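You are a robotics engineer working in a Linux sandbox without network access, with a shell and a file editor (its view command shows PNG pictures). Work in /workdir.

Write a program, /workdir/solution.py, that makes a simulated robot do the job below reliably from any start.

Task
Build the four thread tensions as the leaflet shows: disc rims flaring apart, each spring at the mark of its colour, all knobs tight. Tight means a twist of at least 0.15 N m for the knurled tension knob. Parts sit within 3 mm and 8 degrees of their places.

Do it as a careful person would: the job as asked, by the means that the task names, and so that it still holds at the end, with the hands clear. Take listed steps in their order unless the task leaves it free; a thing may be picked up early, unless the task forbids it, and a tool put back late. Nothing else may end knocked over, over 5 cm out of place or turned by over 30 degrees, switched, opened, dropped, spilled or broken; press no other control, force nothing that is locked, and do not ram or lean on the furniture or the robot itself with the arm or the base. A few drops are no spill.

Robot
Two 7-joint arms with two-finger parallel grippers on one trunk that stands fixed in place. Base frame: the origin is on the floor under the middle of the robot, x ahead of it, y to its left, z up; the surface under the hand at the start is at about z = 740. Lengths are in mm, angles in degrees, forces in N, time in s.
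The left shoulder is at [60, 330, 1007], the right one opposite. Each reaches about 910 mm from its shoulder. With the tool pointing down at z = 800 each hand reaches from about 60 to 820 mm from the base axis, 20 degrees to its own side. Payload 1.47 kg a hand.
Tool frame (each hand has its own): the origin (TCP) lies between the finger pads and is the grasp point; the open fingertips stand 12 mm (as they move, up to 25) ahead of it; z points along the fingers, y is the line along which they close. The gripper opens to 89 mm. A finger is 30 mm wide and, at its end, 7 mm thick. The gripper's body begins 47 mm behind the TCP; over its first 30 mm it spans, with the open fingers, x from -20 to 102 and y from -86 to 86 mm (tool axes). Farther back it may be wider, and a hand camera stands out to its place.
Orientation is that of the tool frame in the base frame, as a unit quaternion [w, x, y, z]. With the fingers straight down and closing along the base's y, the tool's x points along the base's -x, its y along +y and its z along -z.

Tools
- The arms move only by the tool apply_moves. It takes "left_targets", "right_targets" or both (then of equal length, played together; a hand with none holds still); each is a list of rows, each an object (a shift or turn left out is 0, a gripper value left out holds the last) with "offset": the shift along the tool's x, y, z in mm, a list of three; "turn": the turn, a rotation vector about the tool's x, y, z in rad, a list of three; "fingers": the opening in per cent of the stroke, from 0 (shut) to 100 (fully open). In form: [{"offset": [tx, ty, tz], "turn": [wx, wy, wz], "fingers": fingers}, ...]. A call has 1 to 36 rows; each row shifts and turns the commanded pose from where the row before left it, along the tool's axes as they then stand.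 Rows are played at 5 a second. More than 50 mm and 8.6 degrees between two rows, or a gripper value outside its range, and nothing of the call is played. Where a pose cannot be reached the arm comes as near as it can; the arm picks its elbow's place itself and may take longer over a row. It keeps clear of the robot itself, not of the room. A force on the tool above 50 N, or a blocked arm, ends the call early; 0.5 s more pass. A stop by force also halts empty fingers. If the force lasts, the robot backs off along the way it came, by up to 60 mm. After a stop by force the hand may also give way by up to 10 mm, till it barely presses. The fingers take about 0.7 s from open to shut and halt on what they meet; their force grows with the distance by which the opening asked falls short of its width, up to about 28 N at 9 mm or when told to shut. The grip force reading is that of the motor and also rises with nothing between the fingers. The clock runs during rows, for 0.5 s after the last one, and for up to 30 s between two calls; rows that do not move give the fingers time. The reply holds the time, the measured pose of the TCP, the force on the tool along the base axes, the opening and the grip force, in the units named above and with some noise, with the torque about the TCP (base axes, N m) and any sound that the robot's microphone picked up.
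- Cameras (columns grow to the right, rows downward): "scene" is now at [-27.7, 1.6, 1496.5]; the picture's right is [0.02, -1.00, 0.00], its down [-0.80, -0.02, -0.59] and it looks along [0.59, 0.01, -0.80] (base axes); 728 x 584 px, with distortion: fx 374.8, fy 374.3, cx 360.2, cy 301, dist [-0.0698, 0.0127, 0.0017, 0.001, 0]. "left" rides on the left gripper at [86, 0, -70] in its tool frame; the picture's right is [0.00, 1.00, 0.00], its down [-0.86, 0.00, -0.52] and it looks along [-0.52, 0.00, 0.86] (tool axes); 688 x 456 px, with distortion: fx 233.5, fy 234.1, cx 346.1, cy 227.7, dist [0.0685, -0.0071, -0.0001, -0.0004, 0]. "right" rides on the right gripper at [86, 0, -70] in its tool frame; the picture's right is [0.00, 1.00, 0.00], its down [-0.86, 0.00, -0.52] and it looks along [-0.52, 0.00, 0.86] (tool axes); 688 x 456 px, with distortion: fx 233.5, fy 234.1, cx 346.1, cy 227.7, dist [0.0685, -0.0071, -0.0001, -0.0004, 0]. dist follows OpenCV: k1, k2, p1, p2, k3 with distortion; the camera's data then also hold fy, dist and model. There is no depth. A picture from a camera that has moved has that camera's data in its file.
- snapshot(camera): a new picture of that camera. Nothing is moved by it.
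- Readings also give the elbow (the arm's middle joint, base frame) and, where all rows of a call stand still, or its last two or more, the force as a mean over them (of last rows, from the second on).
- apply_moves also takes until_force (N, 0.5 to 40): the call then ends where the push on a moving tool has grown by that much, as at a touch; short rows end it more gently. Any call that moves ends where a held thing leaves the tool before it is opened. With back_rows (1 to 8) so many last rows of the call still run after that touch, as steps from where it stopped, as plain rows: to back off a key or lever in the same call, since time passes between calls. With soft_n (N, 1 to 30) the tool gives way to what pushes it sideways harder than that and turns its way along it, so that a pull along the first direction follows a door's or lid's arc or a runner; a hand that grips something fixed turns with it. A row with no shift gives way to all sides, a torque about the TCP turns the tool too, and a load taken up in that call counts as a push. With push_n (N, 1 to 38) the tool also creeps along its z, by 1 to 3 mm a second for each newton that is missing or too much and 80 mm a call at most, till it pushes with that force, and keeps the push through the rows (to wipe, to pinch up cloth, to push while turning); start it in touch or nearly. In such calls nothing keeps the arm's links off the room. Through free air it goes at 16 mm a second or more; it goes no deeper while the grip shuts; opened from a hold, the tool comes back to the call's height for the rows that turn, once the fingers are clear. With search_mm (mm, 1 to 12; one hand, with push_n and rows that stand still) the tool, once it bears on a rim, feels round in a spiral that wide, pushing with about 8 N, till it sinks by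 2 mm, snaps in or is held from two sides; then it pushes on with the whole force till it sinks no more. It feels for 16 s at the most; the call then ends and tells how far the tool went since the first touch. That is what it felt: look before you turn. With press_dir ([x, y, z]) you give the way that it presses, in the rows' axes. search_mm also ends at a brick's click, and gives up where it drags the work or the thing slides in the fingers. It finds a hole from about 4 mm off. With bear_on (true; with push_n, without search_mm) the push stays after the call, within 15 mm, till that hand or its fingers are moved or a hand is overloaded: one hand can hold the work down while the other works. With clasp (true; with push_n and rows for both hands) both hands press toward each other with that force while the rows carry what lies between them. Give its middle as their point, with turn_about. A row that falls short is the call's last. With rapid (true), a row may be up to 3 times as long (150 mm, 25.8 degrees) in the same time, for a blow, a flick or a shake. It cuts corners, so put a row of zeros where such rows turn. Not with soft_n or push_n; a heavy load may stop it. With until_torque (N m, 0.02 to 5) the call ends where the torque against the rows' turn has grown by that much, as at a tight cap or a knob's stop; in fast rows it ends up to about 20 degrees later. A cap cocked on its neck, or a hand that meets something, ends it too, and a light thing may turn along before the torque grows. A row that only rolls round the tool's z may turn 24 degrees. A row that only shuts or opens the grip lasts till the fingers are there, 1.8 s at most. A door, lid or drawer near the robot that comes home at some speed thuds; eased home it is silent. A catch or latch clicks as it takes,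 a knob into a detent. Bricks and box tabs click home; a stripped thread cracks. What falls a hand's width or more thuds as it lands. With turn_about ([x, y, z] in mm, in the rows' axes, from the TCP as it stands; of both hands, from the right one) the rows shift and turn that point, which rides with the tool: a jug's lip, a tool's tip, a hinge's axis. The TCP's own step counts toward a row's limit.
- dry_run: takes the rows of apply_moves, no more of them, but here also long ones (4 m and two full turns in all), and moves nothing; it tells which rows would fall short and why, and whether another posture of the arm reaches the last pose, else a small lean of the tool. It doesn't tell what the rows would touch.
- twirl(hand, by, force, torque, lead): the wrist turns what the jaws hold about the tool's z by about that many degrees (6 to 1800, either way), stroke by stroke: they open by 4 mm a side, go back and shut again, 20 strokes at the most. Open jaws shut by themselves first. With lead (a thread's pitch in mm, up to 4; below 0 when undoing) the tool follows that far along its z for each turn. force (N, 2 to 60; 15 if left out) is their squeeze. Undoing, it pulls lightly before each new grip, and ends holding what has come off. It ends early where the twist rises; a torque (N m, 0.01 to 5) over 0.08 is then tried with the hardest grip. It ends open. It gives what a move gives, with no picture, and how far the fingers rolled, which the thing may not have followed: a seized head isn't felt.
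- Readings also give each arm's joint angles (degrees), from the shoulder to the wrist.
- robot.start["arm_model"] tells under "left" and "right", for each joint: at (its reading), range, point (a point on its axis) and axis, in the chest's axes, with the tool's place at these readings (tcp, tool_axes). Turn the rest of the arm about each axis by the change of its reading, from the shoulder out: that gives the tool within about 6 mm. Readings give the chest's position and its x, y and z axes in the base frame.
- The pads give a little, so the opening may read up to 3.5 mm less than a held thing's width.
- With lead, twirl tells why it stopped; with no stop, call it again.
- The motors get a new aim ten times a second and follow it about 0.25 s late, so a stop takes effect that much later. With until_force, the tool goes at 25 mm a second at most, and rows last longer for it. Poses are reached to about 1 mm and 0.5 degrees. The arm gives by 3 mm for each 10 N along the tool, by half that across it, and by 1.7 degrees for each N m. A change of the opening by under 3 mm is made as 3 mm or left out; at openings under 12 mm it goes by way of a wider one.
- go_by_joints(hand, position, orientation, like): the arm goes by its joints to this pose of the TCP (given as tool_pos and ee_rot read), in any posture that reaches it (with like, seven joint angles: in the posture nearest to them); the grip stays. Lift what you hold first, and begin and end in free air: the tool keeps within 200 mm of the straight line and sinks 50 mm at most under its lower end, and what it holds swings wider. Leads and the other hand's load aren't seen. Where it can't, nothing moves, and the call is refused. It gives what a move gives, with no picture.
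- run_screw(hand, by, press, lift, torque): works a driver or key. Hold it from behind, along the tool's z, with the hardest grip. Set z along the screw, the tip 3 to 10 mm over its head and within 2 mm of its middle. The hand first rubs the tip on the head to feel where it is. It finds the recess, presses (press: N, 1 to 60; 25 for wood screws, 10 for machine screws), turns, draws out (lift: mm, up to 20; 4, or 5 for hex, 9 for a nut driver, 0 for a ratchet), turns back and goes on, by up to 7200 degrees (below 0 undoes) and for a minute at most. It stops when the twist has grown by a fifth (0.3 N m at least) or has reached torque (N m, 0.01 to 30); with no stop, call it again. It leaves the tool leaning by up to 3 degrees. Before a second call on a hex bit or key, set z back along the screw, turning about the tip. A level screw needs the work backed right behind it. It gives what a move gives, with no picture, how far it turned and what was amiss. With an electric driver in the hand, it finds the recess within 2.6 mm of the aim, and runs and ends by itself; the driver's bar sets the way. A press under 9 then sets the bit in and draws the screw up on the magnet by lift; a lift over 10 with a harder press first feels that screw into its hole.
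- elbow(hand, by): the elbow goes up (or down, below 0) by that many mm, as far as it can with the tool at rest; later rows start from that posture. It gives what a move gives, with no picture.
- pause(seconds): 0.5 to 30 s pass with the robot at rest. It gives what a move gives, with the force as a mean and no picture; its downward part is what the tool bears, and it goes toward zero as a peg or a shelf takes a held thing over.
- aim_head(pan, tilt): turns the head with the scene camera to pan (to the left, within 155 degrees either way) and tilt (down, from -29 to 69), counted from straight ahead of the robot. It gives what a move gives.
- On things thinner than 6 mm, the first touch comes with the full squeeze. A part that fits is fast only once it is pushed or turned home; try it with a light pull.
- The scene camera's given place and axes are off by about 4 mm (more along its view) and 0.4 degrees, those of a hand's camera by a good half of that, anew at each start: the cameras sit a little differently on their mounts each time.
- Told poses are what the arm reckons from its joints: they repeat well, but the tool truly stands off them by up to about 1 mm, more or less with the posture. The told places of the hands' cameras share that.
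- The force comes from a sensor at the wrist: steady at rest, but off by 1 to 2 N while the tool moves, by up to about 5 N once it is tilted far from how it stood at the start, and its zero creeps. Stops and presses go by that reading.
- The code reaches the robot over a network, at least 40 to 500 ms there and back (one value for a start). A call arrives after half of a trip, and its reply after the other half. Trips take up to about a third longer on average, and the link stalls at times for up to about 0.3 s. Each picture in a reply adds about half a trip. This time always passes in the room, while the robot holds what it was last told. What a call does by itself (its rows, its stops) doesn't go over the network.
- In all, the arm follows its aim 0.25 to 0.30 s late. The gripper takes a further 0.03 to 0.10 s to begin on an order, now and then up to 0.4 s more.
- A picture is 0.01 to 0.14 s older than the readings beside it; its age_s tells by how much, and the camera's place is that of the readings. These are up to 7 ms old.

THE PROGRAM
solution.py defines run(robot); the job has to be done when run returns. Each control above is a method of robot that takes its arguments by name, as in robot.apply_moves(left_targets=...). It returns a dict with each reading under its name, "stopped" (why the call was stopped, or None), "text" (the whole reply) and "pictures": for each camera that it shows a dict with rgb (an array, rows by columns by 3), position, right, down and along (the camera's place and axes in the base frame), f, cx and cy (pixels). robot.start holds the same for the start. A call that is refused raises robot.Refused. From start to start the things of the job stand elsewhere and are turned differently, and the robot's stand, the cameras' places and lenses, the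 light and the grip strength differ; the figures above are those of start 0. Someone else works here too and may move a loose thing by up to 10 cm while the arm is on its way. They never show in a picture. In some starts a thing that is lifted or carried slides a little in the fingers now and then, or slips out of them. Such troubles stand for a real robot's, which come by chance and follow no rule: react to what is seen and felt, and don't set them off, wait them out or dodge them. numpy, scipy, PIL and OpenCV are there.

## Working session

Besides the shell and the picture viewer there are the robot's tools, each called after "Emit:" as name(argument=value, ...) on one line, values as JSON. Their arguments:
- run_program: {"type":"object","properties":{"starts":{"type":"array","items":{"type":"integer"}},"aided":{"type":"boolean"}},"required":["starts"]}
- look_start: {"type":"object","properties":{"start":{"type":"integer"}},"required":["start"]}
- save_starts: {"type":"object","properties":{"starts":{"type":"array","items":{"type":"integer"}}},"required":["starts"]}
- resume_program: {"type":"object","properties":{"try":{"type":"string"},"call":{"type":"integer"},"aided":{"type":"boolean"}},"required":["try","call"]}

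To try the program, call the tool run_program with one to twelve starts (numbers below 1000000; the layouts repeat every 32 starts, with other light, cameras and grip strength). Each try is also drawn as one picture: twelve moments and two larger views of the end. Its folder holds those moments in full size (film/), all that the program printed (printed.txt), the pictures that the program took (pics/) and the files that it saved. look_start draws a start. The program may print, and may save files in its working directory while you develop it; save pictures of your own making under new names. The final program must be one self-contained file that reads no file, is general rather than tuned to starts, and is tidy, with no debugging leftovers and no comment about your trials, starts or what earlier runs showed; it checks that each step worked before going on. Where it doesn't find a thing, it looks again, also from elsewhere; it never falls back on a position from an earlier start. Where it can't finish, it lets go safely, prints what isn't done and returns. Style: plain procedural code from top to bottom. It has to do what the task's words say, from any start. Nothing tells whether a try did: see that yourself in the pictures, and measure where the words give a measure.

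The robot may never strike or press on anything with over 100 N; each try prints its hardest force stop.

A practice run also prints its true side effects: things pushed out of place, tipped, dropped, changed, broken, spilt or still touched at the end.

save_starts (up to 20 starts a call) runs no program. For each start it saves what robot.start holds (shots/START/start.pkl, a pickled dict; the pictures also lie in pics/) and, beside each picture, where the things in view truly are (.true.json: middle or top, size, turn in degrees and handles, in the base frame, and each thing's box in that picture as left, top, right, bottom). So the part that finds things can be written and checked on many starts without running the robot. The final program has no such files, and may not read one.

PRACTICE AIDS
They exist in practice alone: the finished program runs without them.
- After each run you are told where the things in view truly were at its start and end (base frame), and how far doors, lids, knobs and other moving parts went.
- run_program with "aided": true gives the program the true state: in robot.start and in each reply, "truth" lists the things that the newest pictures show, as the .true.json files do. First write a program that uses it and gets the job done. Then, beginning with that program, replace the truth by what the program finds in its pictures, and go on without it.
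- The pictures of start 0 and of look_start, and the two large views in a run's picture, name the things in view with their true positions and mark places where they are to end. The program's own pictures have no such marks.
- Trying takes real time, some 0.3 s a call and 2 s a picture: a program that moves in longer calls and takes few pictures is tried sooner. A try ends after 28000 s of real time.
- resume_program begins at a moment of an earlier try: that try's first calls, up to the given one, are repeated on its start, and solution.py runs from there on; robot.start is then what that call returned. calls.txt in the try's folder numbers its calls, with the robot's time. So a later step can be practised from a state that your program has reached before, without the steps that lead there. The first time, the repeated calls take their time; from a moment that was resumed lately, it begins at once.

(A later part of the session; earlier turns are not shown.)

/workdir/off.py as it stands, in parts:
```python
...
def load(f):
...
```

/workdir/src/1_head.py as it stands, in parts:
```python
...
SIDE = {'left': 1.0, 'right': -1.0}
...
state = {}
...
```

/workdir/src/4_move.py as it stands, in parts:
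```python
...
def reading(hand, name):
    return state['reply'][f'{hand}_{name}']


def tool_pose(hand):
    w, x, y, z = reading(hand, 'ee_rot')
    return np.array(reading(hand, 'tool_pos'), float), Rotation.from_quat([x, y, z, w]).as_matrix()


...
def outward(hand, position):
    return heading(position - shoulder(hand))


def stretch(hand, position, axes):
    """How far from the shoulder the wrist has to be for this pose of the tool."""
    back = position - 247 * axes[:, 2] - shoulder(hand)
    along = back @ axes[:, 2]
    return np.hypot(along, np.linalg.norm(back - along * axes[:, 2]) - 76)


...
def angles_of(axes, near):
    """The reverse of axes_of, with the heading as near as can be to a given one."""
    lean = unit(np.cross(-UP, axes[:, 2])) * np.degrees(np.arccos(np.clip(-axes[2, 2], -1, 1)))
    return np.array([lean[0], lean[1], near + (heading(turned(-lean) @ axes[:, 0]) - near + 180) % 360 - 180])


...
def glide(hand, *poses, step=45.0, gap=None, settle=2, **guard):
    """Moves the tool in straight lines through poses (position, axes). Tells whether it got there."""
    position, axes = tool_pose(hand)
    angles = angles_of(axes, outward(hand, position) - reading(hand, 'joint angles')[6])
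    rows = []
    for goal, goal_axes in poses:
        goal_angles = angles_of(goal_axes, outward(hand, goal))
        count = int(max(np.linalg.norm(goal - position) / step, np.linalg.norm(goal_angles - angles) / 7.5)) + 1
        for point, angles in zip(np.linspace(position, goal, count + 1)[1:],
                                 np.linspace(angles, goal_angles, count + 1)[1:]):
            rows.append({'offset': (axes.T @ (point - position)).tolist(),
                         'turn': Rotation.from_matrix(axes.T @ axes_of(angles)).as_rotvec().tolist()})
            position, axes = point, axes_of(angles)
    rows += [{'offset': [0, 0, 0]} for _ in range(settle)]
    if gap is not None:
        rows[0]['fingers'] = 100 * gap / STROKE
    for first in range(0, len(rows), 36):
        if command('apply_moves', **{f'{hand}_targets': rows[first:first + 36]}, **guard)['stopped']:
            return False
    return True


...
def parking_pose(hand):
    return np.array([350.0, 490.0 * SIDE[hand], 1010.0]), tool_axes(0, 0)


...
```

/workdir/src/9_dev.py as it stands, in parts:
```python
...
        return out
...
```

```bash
        hand, axes, expected = plan['hand'], plan['take'], part['place']
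        travel(hand, expected - axes @ plan['hold'] + 55 * UP, axes, gap=opening(kind))
        if not close_look(hand, part):
            forget(part)
            return None
        if apart(part['place'], expected) < 6:
            break
        plan = plan_part(part, index)
        if not plan:
            return None
    else:
        return None
    grip = part['place'] - axes @ plan['hold']
    if not (glide(hand, (grip + 36 * UP, axes), step=15, until_force=6)
            and glide(hand, (grip + 6 * UP, axes), step=15, until_force=5)
            and glide(hand, (grip, axes), step=2, until_force=5)):
        rise(hand)
        return None
    position, axes = tool_pose(hand)
    set_fingers(hand, SIZE[layer_of(kind)][0] - SQUEEZE)
    if not is_held(hand, kind):
        set_fingers(hand, opening(kind))
        rise(hand)
        return None
    forget(part)
    plan['hold'], plan['axis'] = (part['place'] - position) @ axes, axes[2]
    rise(hand, position[2] + 14, step=4)
    rise(hand)
    return plan


# ---------------------------------------------------------------- putting it on its stud

def measure_hold(pic, kind, plan):
    """Notes from the picture how the part now sits in the fingers. Tells whether it was made out."""
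    position, axes = tool_pose(plan['hand'])
    place, axis, pivot = position + axes @ plan['hold'], axes @ plan['axis'], axes[:, 1]
    middle = axis * SIZE[layer_of(kind)][1] / 2
    shifts = np.array([[x, y] for x in np.arange(-12, 12.1, 0.5) for y in (-1, -0.5, 0, 0.5, 1)])
    moves = shifts @ [np.cross(pivot, UP), pivot]
    best = (-np.inf, None, None)
    for turn in (0,) if kind in ('steel', 'brass', 'knob') else range(-20, 21, 5):
        along = turned(pivot * turn) @ axis
        places = place + middle - turned(pivot * turn) @ middle + moves
        scores = edginess(pic, kind, places, along) - 0.008 * np.abs(shifts[:, 0]) - 0.002 * abs(turn)
        if kind != 'steel':
            scores += contrast(pic, kind, places, along)
        if scores.max() > best[0]:
            best = (scores.max(), places[np.argmax(scores)], along)
    place, axis, agreeing = fit_outline(pic, kind, best[1], best[2], pivot, place[2])
    if agreeing >= 14:
        plan['hold'], plan['axis'] = (place - position) @ axes, axis @ axes
    return agreeing >= 14


def upright_axes(kind, plan):
    """The planned axes for putting, turned so that the part as it is held stands upright."""
    axis = plan['put'] @ plan['axis']
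    lean = np.degrees(np.arcsin(np.cross(axis, UP) @ plan['put'][:, 1]))
    return plan['put'] if kind == 'knob' or abs(lean) < 3 else turned(plan['put'][:, 1] * lean) @ plan['put']


def thread_on(kind, plan):
    """Brings the held part over its stud and lowers it until the stud is in its hole."""
    hand, index = plan['hand'], plan['index']
    stud = stud_top(state['panel'][hand], index)
    depth = 3.0 if kind == 'knob' else 7.0
    for shift in ((0, 0), (0, 0), (1.2, 0), (-1.2, 0), (0, 1.2), (0, -1.2), (2.4, 0), (-2.4, 0)):
        axes = upright_axes(kind, plan)
        ahead, aside = np.cross(UP, axes[:, 1]), axes[:, 1]
        travel(hand, stud - 75 * ahead + 22 * UP - axes @ plan['hold'], axes)
        if not is_held(hand, kind):
            return False
        pic = look(hand)
        measure_hold(pic, kind, plan)
        panel = refit_panel(pic, state['panel'][hand], state['colours'])
        stud = stud if panel is None else stud_top(panel, index)
        axes = upright_axes(kind, plan)
        touch = stud + shift[0] * ahead + shift[1] * aside - axes @ plan['hold']
        glide(hand, (touch + 22 * UP, axes), step=25)
        glide(hand, (touch + 10 * UP, axes), step=6, until_force=3)
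        glide(hand, (touch + 3 * UP, axes), step=3, until_force=2)
        if not is_held(hand, kind):
            return False
        position, axes = tool_pose(hand)
        glide(hand, (np.r_[position[:2], touch[2] - depth], axes), step=0.7, until_force=1.5)
        if touch[2] - tool_pose(hand)[0][2] > depth - 1:
            return is_held(hand, kind)
        rise(hand, touch[2] + 22)
    return False


def lower_and_release(kind, plan):
    """Lowers the part as far as the fingers have room, lets go and draws back."""
    hand = plan['hand']
    position, axes = tool_pose(hand)
    drop = (position + axes @ plan['hold'])[2] - plan['goal'][2] - max(plan['lift'], 1.5)
    glide(hand, (position - drop * UP, axes), step=4, settle=0, until_force=4)
    set_fingers(hand, opening(kind))
    rise(hand, STUD_TOP + 42, step=15)


def is_seated(kind, plan):
    """Whether a picture shows the part at its level on the stud."""
    pic = look(plan['hand'])
    seat = np.r_[stud_top(state['panel'][plan['hand']], plan['index'])[:2], plan['goal'][2]]
    places = grid(around(seat, 2), seat[2], 0.5).reshape(-1, 3)
    return edginess(pic, kind, places, UP).max() > 0.3


def screw_down(plan):
    """Runs the knob down its stud until it is tight. Tells whether it ended tight at its level."""
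    hand = plan['hand']
    position, axes = tool_pose(hand)
    glide(hand, (position - 4 * UP, axes), step=0.7, until_force=3)
    tight = False
    for _ in range(7):
        reply = command('twirl', hand=hand, by=1440, force=15, torque=TIGHT, lead=THREAD_LEAD)
        tight = 'torque asked for' in reply['text']
        if tight:
            break
    position, axes = tool_pose(hand)
    height = (position + axes @ plan['hold'])[2]
    rise(hand, STUD_TOP + 70, step=15)
    return tight and abs(height - plan['goal'][2]) < 3.5


def stand_on_bench(kind, plan):
    """Sets the held part down at a free spot, for the other hand or another grip."""
    hand, axes = plan['hand'], plan['put']
    position = plan['goal'] - axes @ plan['hold']
    travel(hand, position + 6 * UP, axes)
    glide(hand, (position, axes), step=1, until_force=2)
    set_fingers(hand, opening(kind))
    rise(hand)
    state['parts'].append({'kind': kind, 'place': plan['goal'], 'score': 1.0})


# ---------------------------------------------------------------- the job

def choose(kind, index):
    """The part of this kind that is surest and easiest to take, with its plan."""
    options = [(part, plan_part(part, index)) for part in state['parts'] if part['kind'] == kind]
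    options = [(part, plan) for part, plan in options if plan]
    return min(options, key=lambda option: option[1]['cost'] + 40 * max(0.7 - option[0]['score'], 0), default=None)


def add_layer(index):
    """Puts the next part on this stud."""
    layer = LAYERS[state['built'][index]]
    kind = state['colours'][index] if layer == 'spring' else layer
    for _ in range(10):
        option = choose(kind, index)
        if not option:
            survey()
            continue
        plan = take(option[0], index, option[1])
        if not plan:
            continue
        if plan['index'] is None:
            stand_on_bench(kind, plan)
            continue
        if not thread_on(kind, plan):
            raise Trouble(f'the {layer} would not go on')
        if kind == 'knob':
            done = screw_down(plan)
        else:
            lower_and_release(kind, plan)
            done = is_seated(kind, plan)
        if not done:
            raise Trouble(f'the {layer} is not seated')
        state['built'][index] += 1
        return
    raise Trouble(f'no {layer} could be put on the {state["colours"][index]} stud')


def run(robot):
    state.clear()
    state.update(robot=robot, reply=robot.start, working=set(), parts=[], pins=[], built=[0] * 4,
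                 mount={camera: np.zeros(6) for camera in (*HANDS, 'scene')})
    try:
        for hand in reversed(HANDS):
            position, axes = parking_pose(hand)
            x, y, z, w = Rotation.from_matrix(axes).as_quat()
            command('go_by_joints', hand=hand, position=position.tolist(), orientation=[w, x, y, z],
                    like=[0, 0, 0, 90, 0, 90, 0])
        find_panel()
        for hand in HANDS:
            calibrate(hand)
        survey()
        for index in [0] * len(LAYERS) + [1, 2, 3] * len(LAYERS):
            add_layer(index)
        print('All four tensions are built.')
    except Trouble as trouble:
        print(f'Not finished: {trouble}.')
    for hand in list(state['working']):
        park(hand)
EOF
cat > src/9_dev.py <<'EOF'


# ---- dev
import pickle as _pk, copy as _cp, time as _tm
_L = {'n': 0, 'truth': []}
def _r(v, d=1): return np.round(v, d).tolist() if v is not None else None
def _st():
    return _cp.deepcopy({k: v for k, v in state.items() if k not in ('robot', 'reply', 'ground', 'wood', 'clutter')})
def look(camera):
    rep = state['robot'].snapshot(camera=camera)
    raw = rep['pictures'][camera]
    fingers = (*tool_pose(camera), reading(camera, 'finger_gap')) if camera in HANDS else None
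    _L['n'] += 1
    t = rep.get('truth'); _L['truth'] = t if isinstance(t, list) else (t or {}).get('things', [])
    import inspect
    fr = inspect.stack()[1]
    loc = fr.frame.f_locals
    name = f"p{_L['n']:03d}_{fr.function}_{loc.get('kind') or (loc.get('part') or {}).get('kind') or camera}"
    cv2.imwrite(name + '.png', raw['rgb'][:, :, ::-1])
    _pk.dump({'raw': {k: v for k, v in raw.items() if k != 'rgb'}, 'fingers': fingers, 'camera': camera, 'truth': _L['truth'], 'state': _st(),
              'loc': {k: _cp.deepcopy(loc[k]) for k in ('plan', 'part', 'kind', 'index') if k in loc}}, open(name + '.pkl', 'wb'))
    _L['name'] = name
    return prepared(raw, state['mount'][camera], fingers)
def _near(place, kind=None):
    c = [t for t in _L['truth'] if 'centre' in t and (kind is None or layer_of(kind) in t['name'])]
    if not c: return None
    t = min(c, key=lambda t: np.linalg.norm(np.array(t['centre']) - place))
    return t
def _wrap(name, after):
    f = globals()[name]
    def g(*a, **k):
        out = f(*a, **k)
        after(out, *a, **k)
        return out
    globals()[name] = g
def _t(): return f"[{state['reply']['t']:.0f}]"
def _cmd(out, name, **k):
    if out.get('stopped'):
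        h = 'left' if 'left_targets' in k or k.get('hand') == 'left' else 'right'
        print('    stop', name, k.get('until_force'), out['stopped'][:90], _r(out[h + '_tool_pos']), out[h + '_ft_force'])
    snd = [l for l in out['text'].split('\n') if 'sound' in l.lower() or 'heard' in l.lower()]
    if snd: print('    SOUND', snd)
    if name == 'twirl': print('    twirl', out.get('fingers rolled'), out.get('strokes'), _r(out[k['hand'] + '_tool_pos']), out[k['hand'] + '_ft_force'], [l for l in out['text'].split('\n') if 'twist' in l or 'stop' in l])
_wrap('command', _cmd)
_wrap('calibrate', lambda o, h: print(_t(), 'cal', h, _r(state['mount'][h], 2), _r(state['panel'][h], 2)))
_wrap('survey', lambda o: print(_t(), 'survey', _r(state['mount']['scene'][:3]), ' '.join(f"{p['kind']}({p['place'][0]:.0f},{p['place'][1]:.0f}){p['score']:.2f}" for p in state['parts'])))
def _ch(o, kind, index):
    print(_t(), '== choose', kind, index, o and (_r(o[0]['place']), o[1]['hand'], 'tilt', o[1]['tilt'], 'cost', _r(o[1]['cost']), 'yaws', _r([heading(o[1][k][:, 1]) + 90 for k in ('take', 'put')], 0), 'lift', _r(o[1]['lift']), o[1]['index']))
_wrap('choose', _ch)
def _cl(o, hand, part):
    t = _near(part['place'], part['kind'])
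    print('  close', _L['name'], o, _r(part['place']), t and ('err', _r(part['place'][:2] - t['centre'][:2]), 'tilt', t['tilt']))
_wrap('close_look', _cl)
_wrap('take', lambda o, part, *a: print('  take', bool(o), o and (reading(o['hand'], 'finger_gap'), _r(o['hold']), _r(reading(o['hand'], 'joint angles'), 0))))
def _mh(o, pic, kind, plan):
    p, R = tool_pose(plan['hand']); mid = p + R @ (plan['hold'] + plan['axis'] * SIZE[layer_of(kind)][1] / 2)
    t = _near(mid, kind)
    print('  hold', _L['name'], o, _r(plan['hold']), 'lean', _r(np.degrees(np.arccos(np.clip((R @ plan['axis'])[2], -1, 1)))), 'gap', reading(plan['hand'], 'finger_gap'), t and ('err', _r(mid - t['centre']), 'tilt', t['tilt']))
_wrap('measure_hold', _mh)
_wrap('refit_panel', lambda o, pic, panel, c: print('  refit', None if o is None else _r(o - panel, 2)))
_wrap('thread_on', lambda o, kind, plan: print('  thread', o, _r(tool_pose(plan['hand'])[0] + tool_pose(plan['hand'])[1] @ plan['hold']), reading(plan['hand'], 'ft_force')))
def _se(o, kind, plan):
    t = _near(plan['goal'], kind)
    print('  seated', _L['name'], o, t and (t['centre'], t['tilt']))
_wrap('is_seated', _se)
_wrap('screw_down', lambda o, plan: print('  screwed', o))
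EOF
cat > mk.sh <<'EOF'
#!/bin/bash
cd /workdir
if [ "$1" = final ]; then cat src/[1-8]_*.py > solution.py; else cat src/[1-9]_*.py > solution.py; fi
python3 -c "import solution"
EOF
chmod +x mk.sh; ./mk.sh
cat > off.py <<'EOF'
import pickle,json,glob,time,sys
exec(''.join(open(f).read() for f in sorted(glob.glob('/workdir/src/[1-8]_*.py'))))
def old(f,mount):
    d=pickle.load(open(f,'rb'));h='left' if np.linalg.norm(np.array(d['last']['left_tool_pos'])-d['pic']['position'])<130 else 'right'
    state['reply']=d['last']
    return prepared(d['pic'],mount,(*tool_pose(h),reading(h,'finger_gap'))),h
def load(f):
    f=f[:-4];d=pickle.load(open(f+'.pkl','rb'));raw=dict(d['raw'],rgb=cv2.imread(f+'.png')[:,:,::-1])
    state.update(d['state'])
    if d['fingers']:
        p,R,g=d['fingers'];x,y,z,w=Rotation.from_matrix(R).as_quat();h=d['camera']
        state['reply']={h+'_tool_pos':p,h+'_ee_rot':[w,x,y,z],h+'_finger_gap':g}
    d['pic']=prepared(raw,state['mount'][d['camera']],d['fingers']);d['rgb']=raw['rgb'];return d
def draw(rgb,pic,items,centre,half=50,sc=3):
    c=project(pic,centre).astype(int);im=cv2.copyMakeBorder(np.ascontiguousarray(rgb[:,:,::-1]),400,400,400,400,0)
    c=np.clip(c,-300,[rgb.shape[1]+300,rgb.shape[0]+300]);o=c-half;im=cv2.resize(im[o[1]+400:o[1]+400+2*half,o[0]+400:o[0]+400+2*half],None,fx=sc,fy=sc,interpolation=cv2.INTER_CUBIC)
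    for kind,place,axis,col in items:
        for u in (project(pic,place+outline(kind,place,pic['eye'],axis)[0])-o+.5)*sc: cv2.circle(im,(int(u[0]),int(u[1])),0,col,-1)
    return im
def mont(f,ims,cols):
    ims=list(ims)
    while len(ims)%cols: ims.append(ims[0]*0)
    cv2.imwrite(f,np.vstack([np.hstack(ims[k:k+cols]) for k in range(0,len(ims),cols)]))
def label(im,s): cv2.putText(im,s,(3,13),0,.42,(0,255,255),1);return im
EOF
cat > t1.py <<'EOF'
exec(open('off.py').read())
cols=list(HUES);M={};P={}
for h in 'rl':
    pics=[old(f'runs/005_start0/{h}{k}.pkl',np.zeros(6))[0] for k in range(11)]
    t=time.time();M[h],P[h]=fit_mount(pics,np.array([511,43.5,758,0.]),cols);print(h,M[h].round(2),P[h].round(2),time.time()-t)
ims=[]
for kind,n in (('bush','bush'),('steel','steel'),('brass','brass'),('yellow','spring'),('knob','knob')):
  for k in (2,3,4):
    f=f'runs/006_start0/{n}{k}.pkl';h='r' if kind=='knob' else 'l'
    pic,hand=old(f,M[h]);p,R=tool_pose(hand)
    grip={'bush':9.5,'steel':2,'brass':2,'spring':14,'knob':9}[n]
    hold=(np.array([0,0,18.]) if n in('steel','brass') else np.array([-2,0,22.]) if n!='knob' else np.array([0,0,22.]))-grip*R[2]
    plan={'hand':hand,'hold':hold,'axis':R[2]};t=time.time()
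    ok=measure_hold(pic,kind,plan);pl=p+R@plan['hold'];ax=R@plan['axis']
    pn=refit_panel(pic,P[h],cols)
    print(n,k,ok,(plan['hold']-hold).round(2),ax.round(3),pl.round(1),None if pn is None else stud_top(pn,0).round(1),round(time.time()-t,2))
    ims.append(draw(pickle.load(open(f,'rb'))['pic']['rgb'],pic,[(kind,pl,ax,(0,0,255))],pl))
mont('v/m1.png',[ims[3*i+k] for k in range(3) for i in range(5)],5)
EOF
python3 t1.py
```

```text
r [-0.4  -1.89  4.08 -0.29  0.11 -0.12] [ 5.1106e+02  4.4300e+01  7.5852e+02 -1.1000e-01] 0.8027386665344238
l [ 1.36  0.93  4.08  0.03  0.11 -0.09] [ 5.1027e+02  4.2950e+01  7.5697e+02 -4.7000e-01] 0.7382211685180664
bush 2 True [0.58 1.29 0.21] [0.099 0.    0.995] [453.9 136.1 769.6] [539.8 135.1 817.3] 0.15
bush 3 True [0.78 0.6  0.29] [ 0.109 -0.     0.994] [542.  134.3 824.3] [540.5 136.  817.9] 0.16
bush 4 True [0.2  0.64 0.08] [ 0.13  -0.     0.992] [541.3 134.2 817.1] [540.8 135.9 818.2] 0.17
steel 2 True [0.58 1.   0.26] [0.023 0.    1.   ] [667.1 135.2 805.8] None 0.06
steel 3 True [0.39 0.36 0.15] [ 0.002 -0.     1.   ] [541.  134.9 822.7] [540.4 135.9 818.1] 0.08
steel 4 True [0.61 1.12 0.29] [-0.036  0.     0.999] [541.4 134.8 815.5] [540.6 135.9 818.3] 0.07
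brass 2 True [1.23 0.33 0.48] [-0.003 -0.     1.   ] [730.8 131.  806.8] None 0.05
brass 3 True [0.41 0.91 0.19] [-0.075  0.     0.997] [540.6 135.5 822.7] [540.  136.  818.1] 0.08
brass 4 True [-0.09  1.28 -0.03] [ 0.086 -0.     0.996] [541.  135.1 816.4] [540.6 135.9 818.4] 0.1
spring 2 True [0.98 1.3  0.34] [0.032 0.    0.999] [647.5 277.7 769.5] None 0.13
spring 3 True [0.83 1.06 0.3 ] [ 0.037 -0.     0.999] [541.8 134.7 822.5] [540.6 135.7 817.7] 0.15
spring 4 True [1.01 0.88 0.36] [ 0.044 -0.     0.999] [542.4 135.9 816.4] [540.8 136.2 818.1] 0.16
knob 2 True [ 0.47 -0.25  0.02] [ 0.032 -0.     0.999] [ 435.3 -176.2  771.2] [541.2 137.6 818. ] 0.07
knob 3 True [ 0.65 -0.27 -0.  ] [ 0.031 -0.     1.   ] [542.  137.6 822.9] [541.5 137.4 819.1] 0.07
knob 4 True [ 0.49 -0.19  0.05] [ 0.025 -0.     1.   ] [541.3 137.8 814.4] [541.5 137.3 819.2] 0.07
```

View /workdir/v/m1.png

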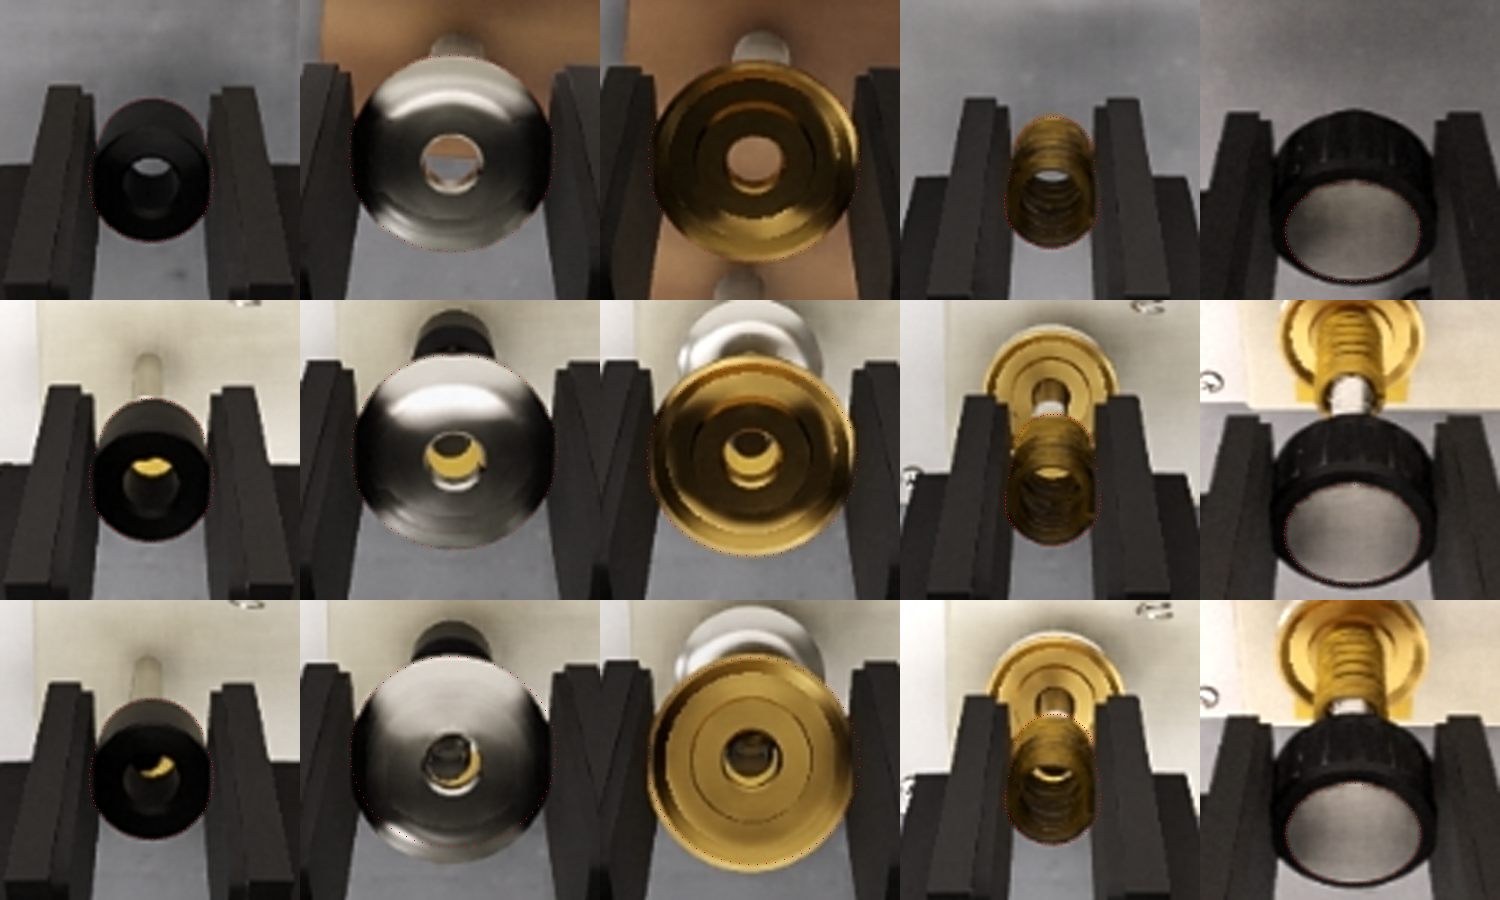

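Emit:
run_program(starts=[0], aided=true)

```text
start 0: the program crashed; ended at 24 s after 11 calls; force stops 0; side effects: none; picture: runs/009_start0/film.png
truly, at the start (base frame, mm): spacer bush middle [697.0, 283.0, 748.0], turned 50.0 degrees; steel tension disc middle [667.0, 137.0, 778.0], turned -94.0 degrees; brass tension disc middle [730.0, 132.0, 778.0], turned -94.0 degrees; tension spring middle [648.0, 280.0, 752.0], turned -108.0 degrees; spacer bush middle [512.0, 262.0, 748.0], turned -172.0 degrees; steel tension disc middle [662.0, 73.0, 778.0], turned -94.0 degrees; brass tension disc middle [726.0, 69.0, 778.0], turned -94.0 degrees; tension spring middle [656.0, 221.0, 752.0], turned 151.0 degrees; spacer bush middle [473.0, 332.0, 748.0], turned -17.0 degrees; steel tension disc middle [657.0, 9.0, 778.0], turned -94.0 degrees; brass tension disc middle [721.0, 5.0, 778.0], turned -94.0 degrees; tension spring middle [629.0, 358.0, 752.0], turned 121.0 degrees; spacer bush middle [454.0, 138.0, 748.0], turned -104.0 degrees; steel tension disc middle [653.0, -54.0, 778.0], turned -94.0 degrees; brass tension disc middle [716.0, -59.0, 778.0], turned -94.0 degrees; tension spring middle [560.0, 230.0, 752.0], turned 90.0 degrees
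truly, at the end (base frame, mm): spacer bush middle [697.0, 283.0, 748.0], turned 50.0 degrees; steel tension disc middle [667.0, 137.0, 778.0], turned -94.0 degrees; brass tension disc middle [730.0, 132.0, 778.0], turned -94.0 degrees; tension spring middle [648.0, 280.0, 752.0], turned -108.0 degrees; spacer bush middle [512.0, 262.0, 748.0], turned -172.0 degrees; steel tension disc middle [662.0, 73.0, 778.0], turned -94.0 degrees; brass tension disc middle [726.0, 69.0, 778.0], turned -94.0 degrees; tension spring middle [656.0, 221.0, 752.0], turned 151.0 degrees; spacer bush middle [473.0, 332.0, 748.0], turned -17.0 degrees; steel tension disc middle [657.0, 9.0, 778.0], turned -94.0 degrees; brass tension disc middle [721.0, 5.0, 778.0], turned -94.0 degrees; tension spring middle [629.0, 358.0, 752.0], turned 121.0 degrees; spacer bush middle [454.0, 138.0, 748.0], turned -104.0 degrees; steel tension disc middle [653.0, -54.0, 778.0], turned -94.0 degrees; brass tension disc middle [716.0, -59.0, 778.0], turned -94.0 degrees; tension spring middle [560.0, 230.0, 752.0], turned 90.0 degrees
Not finished: the left arm cannot reach its aim.
Traceback (most recent call last):
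  File "solution.py", line 1055, in run
    park(hand)
    ~~~~^^^^^^
  File "solution.py", line 604, in park
    travel(hand, *parking_pose(hand))
    ~~~~~~^^^^^^^^^^^^^^^^^^^^^^^^^^^
  File "solution.py", line 594, in travel
    raise Trouble(f'the {hand} arm cannot reach its aim')
<run_path>.Trouble: the left arm cannot reach its aim
```

```bash
cd /workdir; cat runs/009_start0/calls.txt | cut -c1-260; ls runs/009_start0; wc -l src/*.py
```

```text
1 3.7 s go_by_joints
2 7.8 s go_by_joints
3 9.2 s aim_head
4 9.6 s snapshot
5 15.8 s apply_moves
6 16.2 s snapshot
7 19.9 s apply_moves
8 21.0 s apply_moves
9 22.0 s apply_moves
10 23.1 s apply_moves
11 24.2 s apply_moves
calls.txt
film
film.png
p001_find_panel_scene.pkl
p001_find_panel_scene.png
p002_calibrate_left.pkl
p002_calibrate_left.png
pics
printed.txt
solution.py
   75 src/1_head.py
  340 src/2_pics.py
   72 src/3_grip.py
  119 src/4_move.py
  119 src/5_survey.py
  330 src/6_work.py
   66 src/9_dev.py
 1121 total
```

```bash
cd /workdir; cat >> src/9_dev.py <<'EOF'
def _gl(o, hand, *poses, **k):
    p, R = tool_pose(hand); e = p - poses[-1][0]
    if o and (np.linalg.norm(e) > 1.5 or _L.get('all')):
        print('    off', hand, _r(poses[-1][0]), _r(e), _r(np.degrees(Rotation.from_matrix(R @ poses[-1][1].T).as_rotvec())), 'stretch', _r(stretch(hand, *poses[-1]), 0), _r(reading(hand, 'joint angles'), 0), [l[:200] for l in state['reply']['text'].split('\n') if not l.startswith(('left_', 'right_', 'chest', 'head', 't:'))])
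_wrap('glide', _gl)
EOF
./mk.sh
```

```text
(no output)
```

View /workdir/runs/009_start0/film.png

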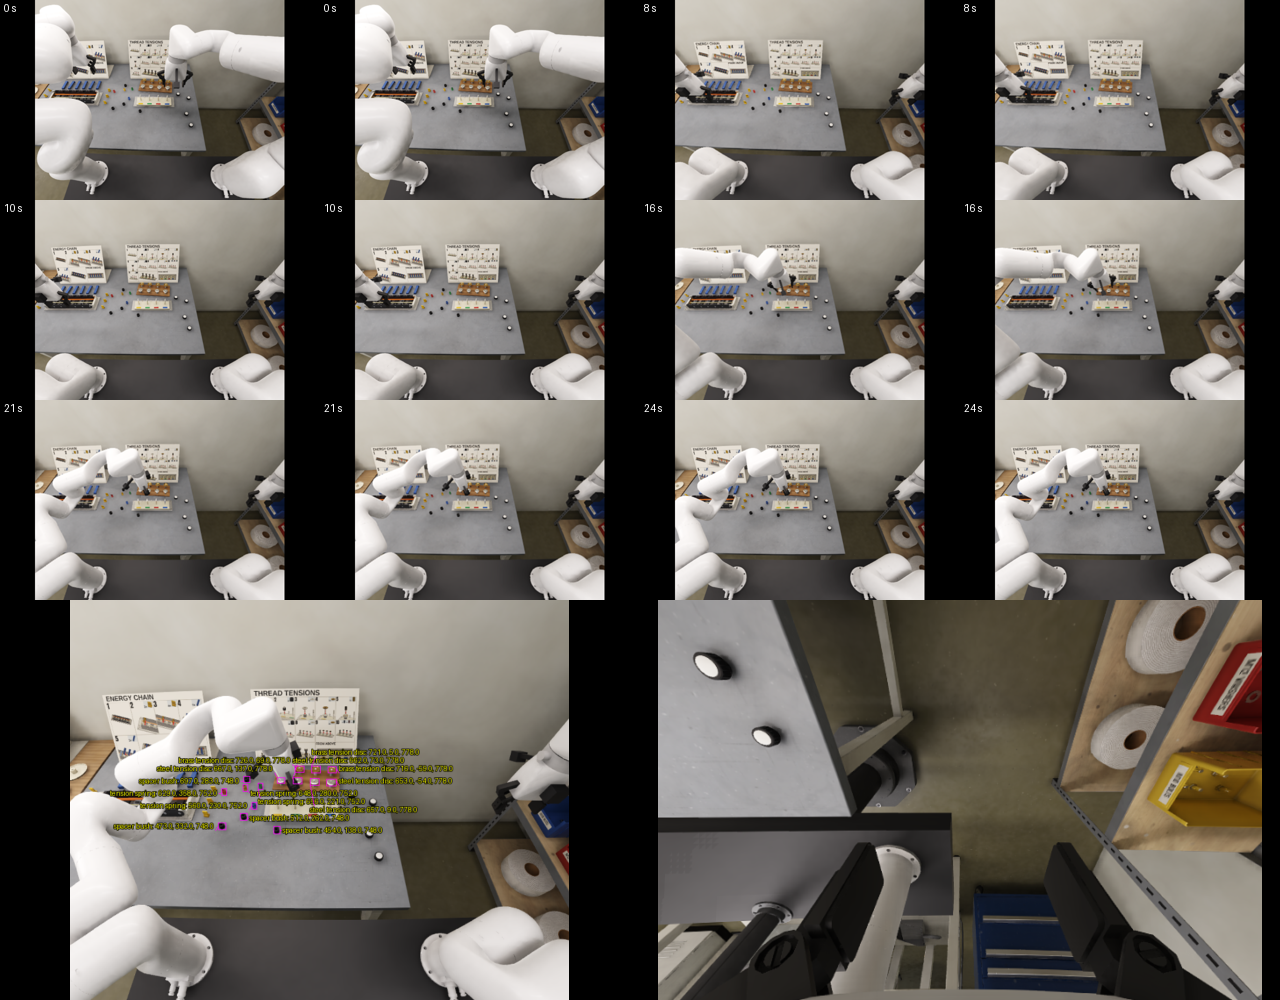

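```bash
cd /workdir; sed -i "s/^_L = {'n': 0, 'truth': \[\]}/_L = {'n': 0, 'truth': [], 'all': 1}/" src/9_dev.py; ./mk.sh
```

```text
(no output)
```

Emit:
run_program(starts=[0], aided=true)

```text
start 0: the program crashed; ended at 24 s after 11 calls; force stops 0; side effects: none; picture: runs/010_start0/film.png
truly, at the start (base frame, mm): spacer bush middle [697.0, 283.0, 748.0], turned 50.0 degrees; steel tension disc middle [667.0, 137.0, 778.0], turned -94.0 degrees; brass tension disc middle [730.0, 132.0, 778.0], turned -94.0 degrees; tension spring middle [648.0, 280.0, 752.0], turned -108.0 degrees; spacer bush middle [512.0, 262.0, 748.0], turned -172.0 degrees; steel tension disc middle [662.0, 73.0, 778.0], turned -94.0 degrees; brass tension disc middle [726.0, 69.0, 778.0], turned -94.0 degrees; tension spring middle [656.0, 221.0, 752.0], turned 151.0 degrees; spacer bush middle [473.0, 332.0, 748.0], turned -17.0 degrees; steel tension disc middle [657.0, 9.0, 778.0], turned -94.0 degrees; brass tension disc middle [721.0, 5.0, 778.0], turned -94.0 degrees; tension spring middle [629.0, 358.0, 752.0], turned 121.0 degrees; spacer bush middle [454.0, 138.0, 748.0], turned -104.0 degrees; steel tension disc middle [653.0, -54.0, 778.0], turned -94.0 degrees; brass tension disc middle [716.0, -59.0, 778.0], turned -94.0 degrees; tension spring middle [560.0, 230.0, 752.0], turned 90.0 degrees
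truly, at the end (base frame, mm): spacer bush middle [697.0, 283.0, 748.0], turned 50.0 degrees; steel tension disc middle [667.0, 137.0, 778.0], turned -94.0 degrees; brass tension disc middle [730.0, 132.0, 778.0], turned -94.0 degrees; tension spring middle [648.0, 280.0, 752.0], turned -108.0 degrees; spacer bush middle [512.0, 262.0, 748.0], turned -172.0 degrees; steel tension disc middle [662.0, 73.0, 778.0], turned -94.0 degrees; brass tension disc middle [726.0, 69.0, 778.0], turned -94.0 degrees; tension spring middle [656.0, 221.0, 752.0], turned 151.0 degrees; spacer bush middle [473.0, 332.0, 748.0], turned -17.0 degrees; steel tension disc middle [657.0, 9.0, 778.0], turned -94.0 degrees; brass tension disc middle [721.0, 5.0, 778.0], turned -94.0 degrees; tension spring middle [629.0, 358.0, 752.0], turned 121.0 degrees; spacer bush middle [454.0, 138.0, 748.0], turned -104.0 degrees; steel tension disc middle [653.0, -54.0, 778.0], turned -94.0 degrees; brass tension disc middle [716.0, -59.0, 778.0], turned -94.0 degrees; tension spring middle [560.0, 230.0, 752.0], turned 90.0 degrees
    off left [543.1, 85.5, 925.4] [0.8, -0.2, 1.1] [-0.2, 0.2, 0.1] stretch 427.0 [138.0, -20.0, -108.0, 120.0, -27.0, 42.0, -121.0] ["left joints allow a turn about the tool's z of: [70.0, -310.0]"]
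    off left [537.8, 76.9, 925.4] [3.9, 6.1, 1.0] [32.1, -20.1, -141.7] stretch 426.0 [139.0, -88.0, -70.0, 114.0, -90.0, 96.0, -175.0] ['left hand out of reach, approached as far as the arm can: row 1 (row 1: joint 7 at its end (1 is at the shoulder); short by 0.0 mm and 7.0 degrees)', "left joints allow a turn about the tool's z of: [0.0, -350.0]"]
    off left [537.8, 76.9, 925.4] [3.9, 6.1, 1.0] [32.0, -20.2, -141.7] stretch 426.0 [139.0, -88.0, -70.0, 114.0, -90.0, 96.0, -175.0] ['left hand out of reach, approached as far as the arm can: row 1 (row 1: joint 7 at its end (1 is at the shoulder); short by 0.0 mm and 7.0 degrees)', "left joints allow a turn about the tool's z of: [0.0, -350.0]"]
Not finished: the left arm cannot reach its aim.
    off left [350.0, 490.0, 1010.0] [189.6, -404.4, -84.3] [-17.6, -0.7, 110.5] stretch 357.0 [137.0, -84.0, -73.0, 115.0, -86.0, 92.0, -175.0] ['left hand out of reach, approached as far as the arm can: row 1 (row 1: joint 7 at its end (1 is at the shoulder); short by 28.0 mm and 8.0 degrees)', "left joints allow a turn about the tool's z of: [0.0, -350.0]"]
    off left [350.0, 490.0, 1010.0] [189.5, -404.4, -84.4] [-17.6, -0.5, 110.5] stretch 357.0 [137.0, -84.0, -73.0, 115.0, -86.0, 92.0, -175.0] ['left hand out of reach, approached as far as the arm can: row 1 (row 1: joint 7 at its end (1 is at the shoulder); short by 30.0 mm and 7.0 degrees)', "left joints allow a turn about the tool's z of: [0.0, -350.0]"]
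Traceback (most recent call last):
  File "solution.py", line 1055, in run
    park(hand)
    ~~~~^^^^^^
  File "solution.py", line 604, in park
    travel(hand, *parking_pose(hand))
    ~~~~~~^^^^^^^^^^^^^^^^^^^^^^^^^^^
  File "solution.py", line 594, in travel
    raise Trouble(f'the {hand} arm cannot reach its aim')
<run_path>.Trouble: the left arm cannot reach its aim
```

```bash
cd /workdir; python3 - <<'EOF'
import pickle,numpy as np
d=pickle.load(open('shots/0/start.pkl','rb'))
for h in ('left','right'):
    m=d['arm_model'][h]
    print(h,m if not isinstance(m,dict) else {k:v for k,v in m.items()})
for i in range(0,32,3):
    d=pickle.load(open(f'shots/{i}/start.pkl','rb'));print(i,d['left_tool_pos'],d['left_joint angles'],d['right_tool_pos'],d['right_joint angles'],d['head pan, tilt'],d['chest position'])
EOF
grep '^move' runs/006_start0/printed.txt | awk 'NR%5==1' | sed -e 's/err.*gap//' | cut -c1-120 | head -20; grep '^move' runs/005_start0/printed.txt | sed -e 's/err.*gap//' | cut -c1-120 | head -30
```

```text
left {'at': [-82.44, -28.9, 58.68, 109.7, 24.32, 86.55, 151.12], 'range': [[-175.0, 175.0], [-116.0, 118.0], [-175.0, 175.0], [-3.0, 181.0], [-175.0, 175.0], [-95.0, 178.0], [-175.0, 175.0]], 'point': [[60.0, 330.0, 0.0], [60.0, 330.0, 0.0], [41.4, 189.6, 256.5], [89.0, 207.4, 269.7], [407.7, 345.8, 320.0], [407.7, 345.8, 320.0], [474.4, 382.6, 223.2]], 'axis': [[0.0, 0.0, -1.0], [-0.9913, 0.1316, 0.0], [0.0636, 0.4791, -0.8755], [-0.4169, 0.8098, 0.4129], [-0.8751, -0.4804, 0.0587], [-0.4811, 0.8767, 0.0019], [-0.0004, -0.0024, 1.0]], 'slides': [False, False, False, False, False, False, False], 'tcp': [474.5, 383.0, 73.4], 'tool_axes': [[-1.0, 0.0021, -0.0004], [0.0021, 1.0, 0.0024], [0.0004, 0.0024, -1.0]]}
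right {'at': [29.25, -0.35, 3.9, 110.12, -0.05, 70.19, -146.85], 'range': [[-175.0, 175.0], [-116.0, 118.0], [-175.0, 175.0], [-3.0, 181.0], [-175.0, 175.0], [-95.0, 178.0], [-175.0, 175.0]], 'point': [[60.0, -330.0, 0.0], [60.0, -330.0, 0.0], [58.5, -330.9, 293.0], [102.4, -302.2, 293.3], [394.2, -111.5, 250.3], [394.2, -111.5, 250.3], [457.9, -70.0, 153.4]], 'axis': [[0.0, 0.0, 1.0], [-0.4887, 0.8725, 0.0], [-0.0053, -0.003, 1.0], [-0.5469, 0.8372, -0.0004], [0.7879, 0.5146, -0.3384], [-0.5472, 0.837, -0.0013], [0.0011, -0.0008, -1.0]], 'slides': [False, False, False, False, False, False, False], 'tcp': [458.1, -70.2, 3.6], 'tool_axes': [[-1.0, -0.0004, -0.0011], [-0.0004, 1.0, -0.0008], [0.0011, -0.0008, -1.0]]}
0 [474.4, 383.2, 1080.4] [-82.4, -28.9, 58.7, 109.7, 24.3, 86.6, 151.1] [458.0, -70.0, 1010.7] [29.3, -0.3, 3.9, 110.1, -0.1, 70.2, -146.8] [1.2, 53.5] [0.0, 0.1, 1007.2]
3 [468.2, 234.2, 1033.4] [73.9, -20.4, -52.5, 117.7, -16.6, 75.7, -152.6] [439.8, -144.8, 1051.4] [83.4, -18.3, -49.6, 114.4, -14.1, 78.0, -141.8] [3.6, 43.3] [-0.0, -0.2, 1007.0]
6 [427.6, 177.2, 1023.7] [39.1, -16.0, -14.7, 123.5, -4.2, 72.0, -153.7] [428.9, -172.2, 1028.2] [82.4, -25.1, -49.9, 121.5, -19.5, 76.1, -139.9] [-13.6, 49.0] [0.1, 0.2, 1006.9]
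9 [363.6, 145.7, 1107.1] [60.5, -25.6, -22.0, 116.5, -9.3, 87.5, -139.2] [419.2, -195.7, 1027.3] [80.4, -30.7, -48.6, 124.7, -23.0, 77.7, -138.8] [-1.9, 48.9] [0.1, 0.0, 1007.0]
12 [356.7, 295.2, 1104.2] [80.5, -55.8, -39.6, 122.1, -32.9, 103.9, -133.3] [387.3, -58.1, 1090.6] [36.0, -10.2, 3.3, 107.6, 0.6, 82.6, -140.8] [6.4, 51.4] [0.2, -0.1, 1007.0]
15 [396.7, 237.9, 1104.8] [84.4, -42.1, -44.7, 116.2, -28.4, 95.6, -135.0] [383.1, -80.4, 1101.4] [43.5, -13.3, -5.0, 108.9, -1.1, 84.4, -141.3] [7.7, 46.2] [-0.1, -0.0, 1006.9]
18 [359.4, 155.1, 1112.7] [60.9, -27.4, -22.5, 116.7, -10.2, 88.8, -139.1] [428.2, -175.1, 1060.0] [83.8, -26.4, -49.1, 116.9, -19.9, 81.6, -139.2] [2.1, 52.2] [0.1, 0.1, 1007.1]
21 [347.7, 181.3, 1107.0] [60.9, -32.6, -23.3, 120.7, -12.4, 89.9, -138.6] [433.3, -164.2, 1011.8] [82.8, -22.6, -51.0, 122.9, -18.3, 72.6, -140.3] [1.9, 54.9] [-0.2, 0.3, 1006.9]
24 [419.9, 193.2, 1028.3] [38.6, -18.8, -15.4, 125.1, -5.2, 73.2, -154.5] [435.2, -158.9, 1032.6] [83.0, -21.7, -50.2, 119.1, -16.9, 75.8, -140.8] [-0.2, 51.2] [-0.1, 0.0, 1007.0]
27 [385.9, 255.1, 1098.6] [51.5, -32.2, -27.5, 120.8, -14.2, 88.4, -151.9] [388.7, -52.4, 1065.1] [36.3, -9.6, 3.5, 111.2, 0.6, 78.4, -140.4] [0.0, 51.6] [0.0, -0.1, 1007.0]
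30 [419.5, 195.8, 1059.7] [38.4, -19.3, -15.0, 120.4, -5.0, 78.2, -154.8] [373.7, -579.0, 1069.8] [-49.1, -15.5, 9.1, 115.9, 2.5, 79.5, 139.3] [-11.0, 53.1] [0.0, -0.1, 1007.0]
move left [448.4 136.6 880. ]  31.6 [-8.5, -11.1, 37.7, 148.8, -7.2, 22.4, 35.8]
move left [535.3 135.8 880. ]  19.6 [-18.5, 7.1, 42.0, 132.1, -27.9, 26.8, 45.8]
move left [535.6 134.9 797.1]  19.6 [-15.0, 12.3, 37.7, 132.0, -37.9, 23.8, 53.8]
move left [660.8 135.6 794.9]  46.0 [-6.1, 37.4, 27.0, 104.8, -46.8, 28.4, 52.6]
move left [536.1 136.2 842. ]  33.6 [-14.2, 13.0, 36.4, 132.3, -39.7, 22.8, 55.2]
move left [534.7 135.8 880. ]  42.4 [-17.1, 6.9, 40.6, 132.3, -27.7, 26.4, 45.8]
move left [723.8 130.6 880. ]  33.6 [-6.5, 40.3, 32.3, 86.4, -38.3, 43.7, 40.7]
move left [533.6 136.8 841.7]  33.6 [-12.4, 12.5, 34.6, 132.6, -38.8, 22.5, 54.7]
move left [642.4 278.6 815.4]  27.6 [-21.1, 26.7, 25.6, 118.6, -35.8, 20.2, 32.0]
move left [535.3 135.8 858.4]  14.8 [-11.0, 9.9, 34.1, 132.4, -33.5, 24.3, 50.6]
move left [535.3 135.8 868.4]  22.8 [-12.0, 8.3, 35.1, 132.5, -29.8, 24.8, 47.5]
move right [ 434.7 -177.5  771. ]  40.0 [0.5, 10.7, 20.8, 142.3, -7.8, 27.8, 28.1]
move right [540.3 136.4 850.9]  27.2 [29.3, 49.4, 24.7, 66.7, -20.0, 67.7, 53.9]
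move right [420.   0. 900.]  88.8 [18.6, 8.6, 24.8, 119.0, -4.5, 53.4, 6.1]
move right [420.   0. 900.]  88.8 [18.6, 8.6, 24.8, 119.0, -4.5, 53.4, 6.1]
move right [420.   0. 900.]  88.8 [18.6, 8.6, 24.8, 119.0, -4.5, 53.4, 6.1]
move right [420.5   0.  900. ]  88.8 [18.6, 8.8, 24.7, 118.8, -4.6, 53.5, 6.0]
move right [421.   0. 900.]  88.8 [18.6, 8.7, 24.7, 118.8, -4.6, 53.5, 6.0]
move right [422.   0. 900.]  88.8 [18.6, 8.9, 24.7, 118.6, -4.6, 53.5, 6.0]
move right [420.   0. 900.]  88.8 [18.6, 8.6, 24.8, 119.0, -4.5, 53.4, 6.1]
move right [420.   0. 790.]  88.8 [21.1, 20.9, 21.6, 123.8, -12.5, 37.4, 11.7]
move right [420.   0. 735.]  88.8 [22.8, 26.0, 19.3, 123.9, -15.8, 32.5, 14.0]
move right [4.199e+02 1.000e-01 7.724e+02]  88.8 [21.9, 23.2, 20.7, 124.2, -14.2, 34.9, 12.4]
move right [420.   0. 790.]  44.8 [21.0, 20.5, 21.7, 124.5, -12.6, 36.6, 11.3]
move right [420.   0. 735.]  44.8 [22.2, 24.1, 20.1, 124.5, -14.9, 33.2, 12.9]
move right [ 4.199e+02 -4.000e-01  7.835e+02]  44.8 [21.2, 21.7, 21.4, 123.8, -12.7, 36.9, 11.7]
move right [420.   0. 790.]  34.0 [21.0, 21.0, 21.7, 123.5, -12.1, 37.9, 11.3]
move right [420.   0. 735.]  34.0 [22.1, 24.4, 20.2, 123.7, -14.3, 34.5, 12.8]
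move right [4.197e+02 1.000e-01 7.848e+02]  34.0 [21.5, 21.5, 21.3, 124.0, -13.1, 36.6, 11.8]
move right [420.   0. 790.]  22.0 [21.3, 20.9, 21.5, 123.8, -12.7, 37.4, 11.4]
move right [420.   0. 735.]  22.0 [22.3, 24.2, 20.1, 123.9, -14.7, 34.1, 12.7]
move right [4.209e+02 1.000e-01 7.852e+02]  22.0 [21.2, 21.4, 21.3, 124.2, -12.5, 36.3, 11.6]
move right [420.   0. 790.]  12.8 [21.1, 20.6, 21.6, 124.3, -12.0, 36.9, 11.3]
move right [420.   0. 735.]  12.8 [22.1, 24.0, 20.2, 124.4, -14.2, 33.6, 12.8]
move right [ 4.196e+02 -2.000e-01  7.854e+02]  12.8 [21.8, 21.2, 21.0, 124.3, -13.3, 36.5, 12.0]
move right [420.   0. 790.]  0.0 [21.7, 20.7, 21.2, 124.1, -13.0, 37.1, 11.8]
move right [420.   0. 735.]  0.0 [22.8, 24.2, 19.8, 124.1, -15.2, 33.8, 13.4]
move right [419.6   0.9 784.5]  0.0 [21.3, 21.4, 21.3, 124.3, -12.5, 36.2, 11.6]
move right [420.   0. 900.]  88.8 [18.4, 8.4, 24.7, 119.3, -4.1, 52.9, 5.6]
move right [540.  45. 900.]  88.8 [25.4, 31.2, 15.9, 86.8, -8.7, 63.4, 43.2]
move right [560.  45. 860.]  88.8 [25.4, 36.8, 14.8, 84.5, -9.8, 60.0, 42.4]
move right [540.  45. 860.]  88.8 [34.5, 24.6, 6.9, 107.8, -27.6, 35.5, 61.5]
move right [540.  45. 880.]  88.8 [15.2, 22.0, 23.6, 112.7, -15.3, 27.7, 8.3]
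```

```bash
cd /workdir; python3 - <<'EOF'
s=open('src/4_move.py').read()
s=s.replace("outward(hand, position) - reading(hand, 'joint angles')[6])","outward(hand, position) + SIDE[hand] * reading(hand, 'joint angles')[6])")
s=s.replace("[350.0, 490.0 * SIDE[hand], 1010.0]","[400.0, 480.0 * SIDE[hand], 990.0]")
open('src/4_move.py','w').write(s)
s=open('src/9_dev.py').read()
s=s.replace(", 'all': 1","")
s=s.replace("if not l.startswith(('left_', 'right_', 'chest', 'head', 't:'))","if not l.startswith(('left_', 'right_', 'chest', 'head', 't:')) and 'joints allow' not in l")
s+='''
_wrap('travel', lambda o, h, g, R, **k: print('    J', h[0], _r(g, 0), _r(angles_of(R, 0), 0), _r(reading(h, 'joint angles'), 0)))
def _cmd2(out, name, **k):
    if name == 'go_by_joints': print('    J', k['hand'], out[k['hand'] + '_joint angles'])
_wrap('command', _cmd2)
import builtins as _b
_LOG = open('log.txt', 'w')
def print(*a):
    _b.print(*a, file=_LOG, flush=True)
    if str(a[0]).startswith(('All', 'Not')): _b.print(*a)
'''
open('src/9_dev.py','w').write(s)
EOF
./mk.sh
```

```text
(no output)
```

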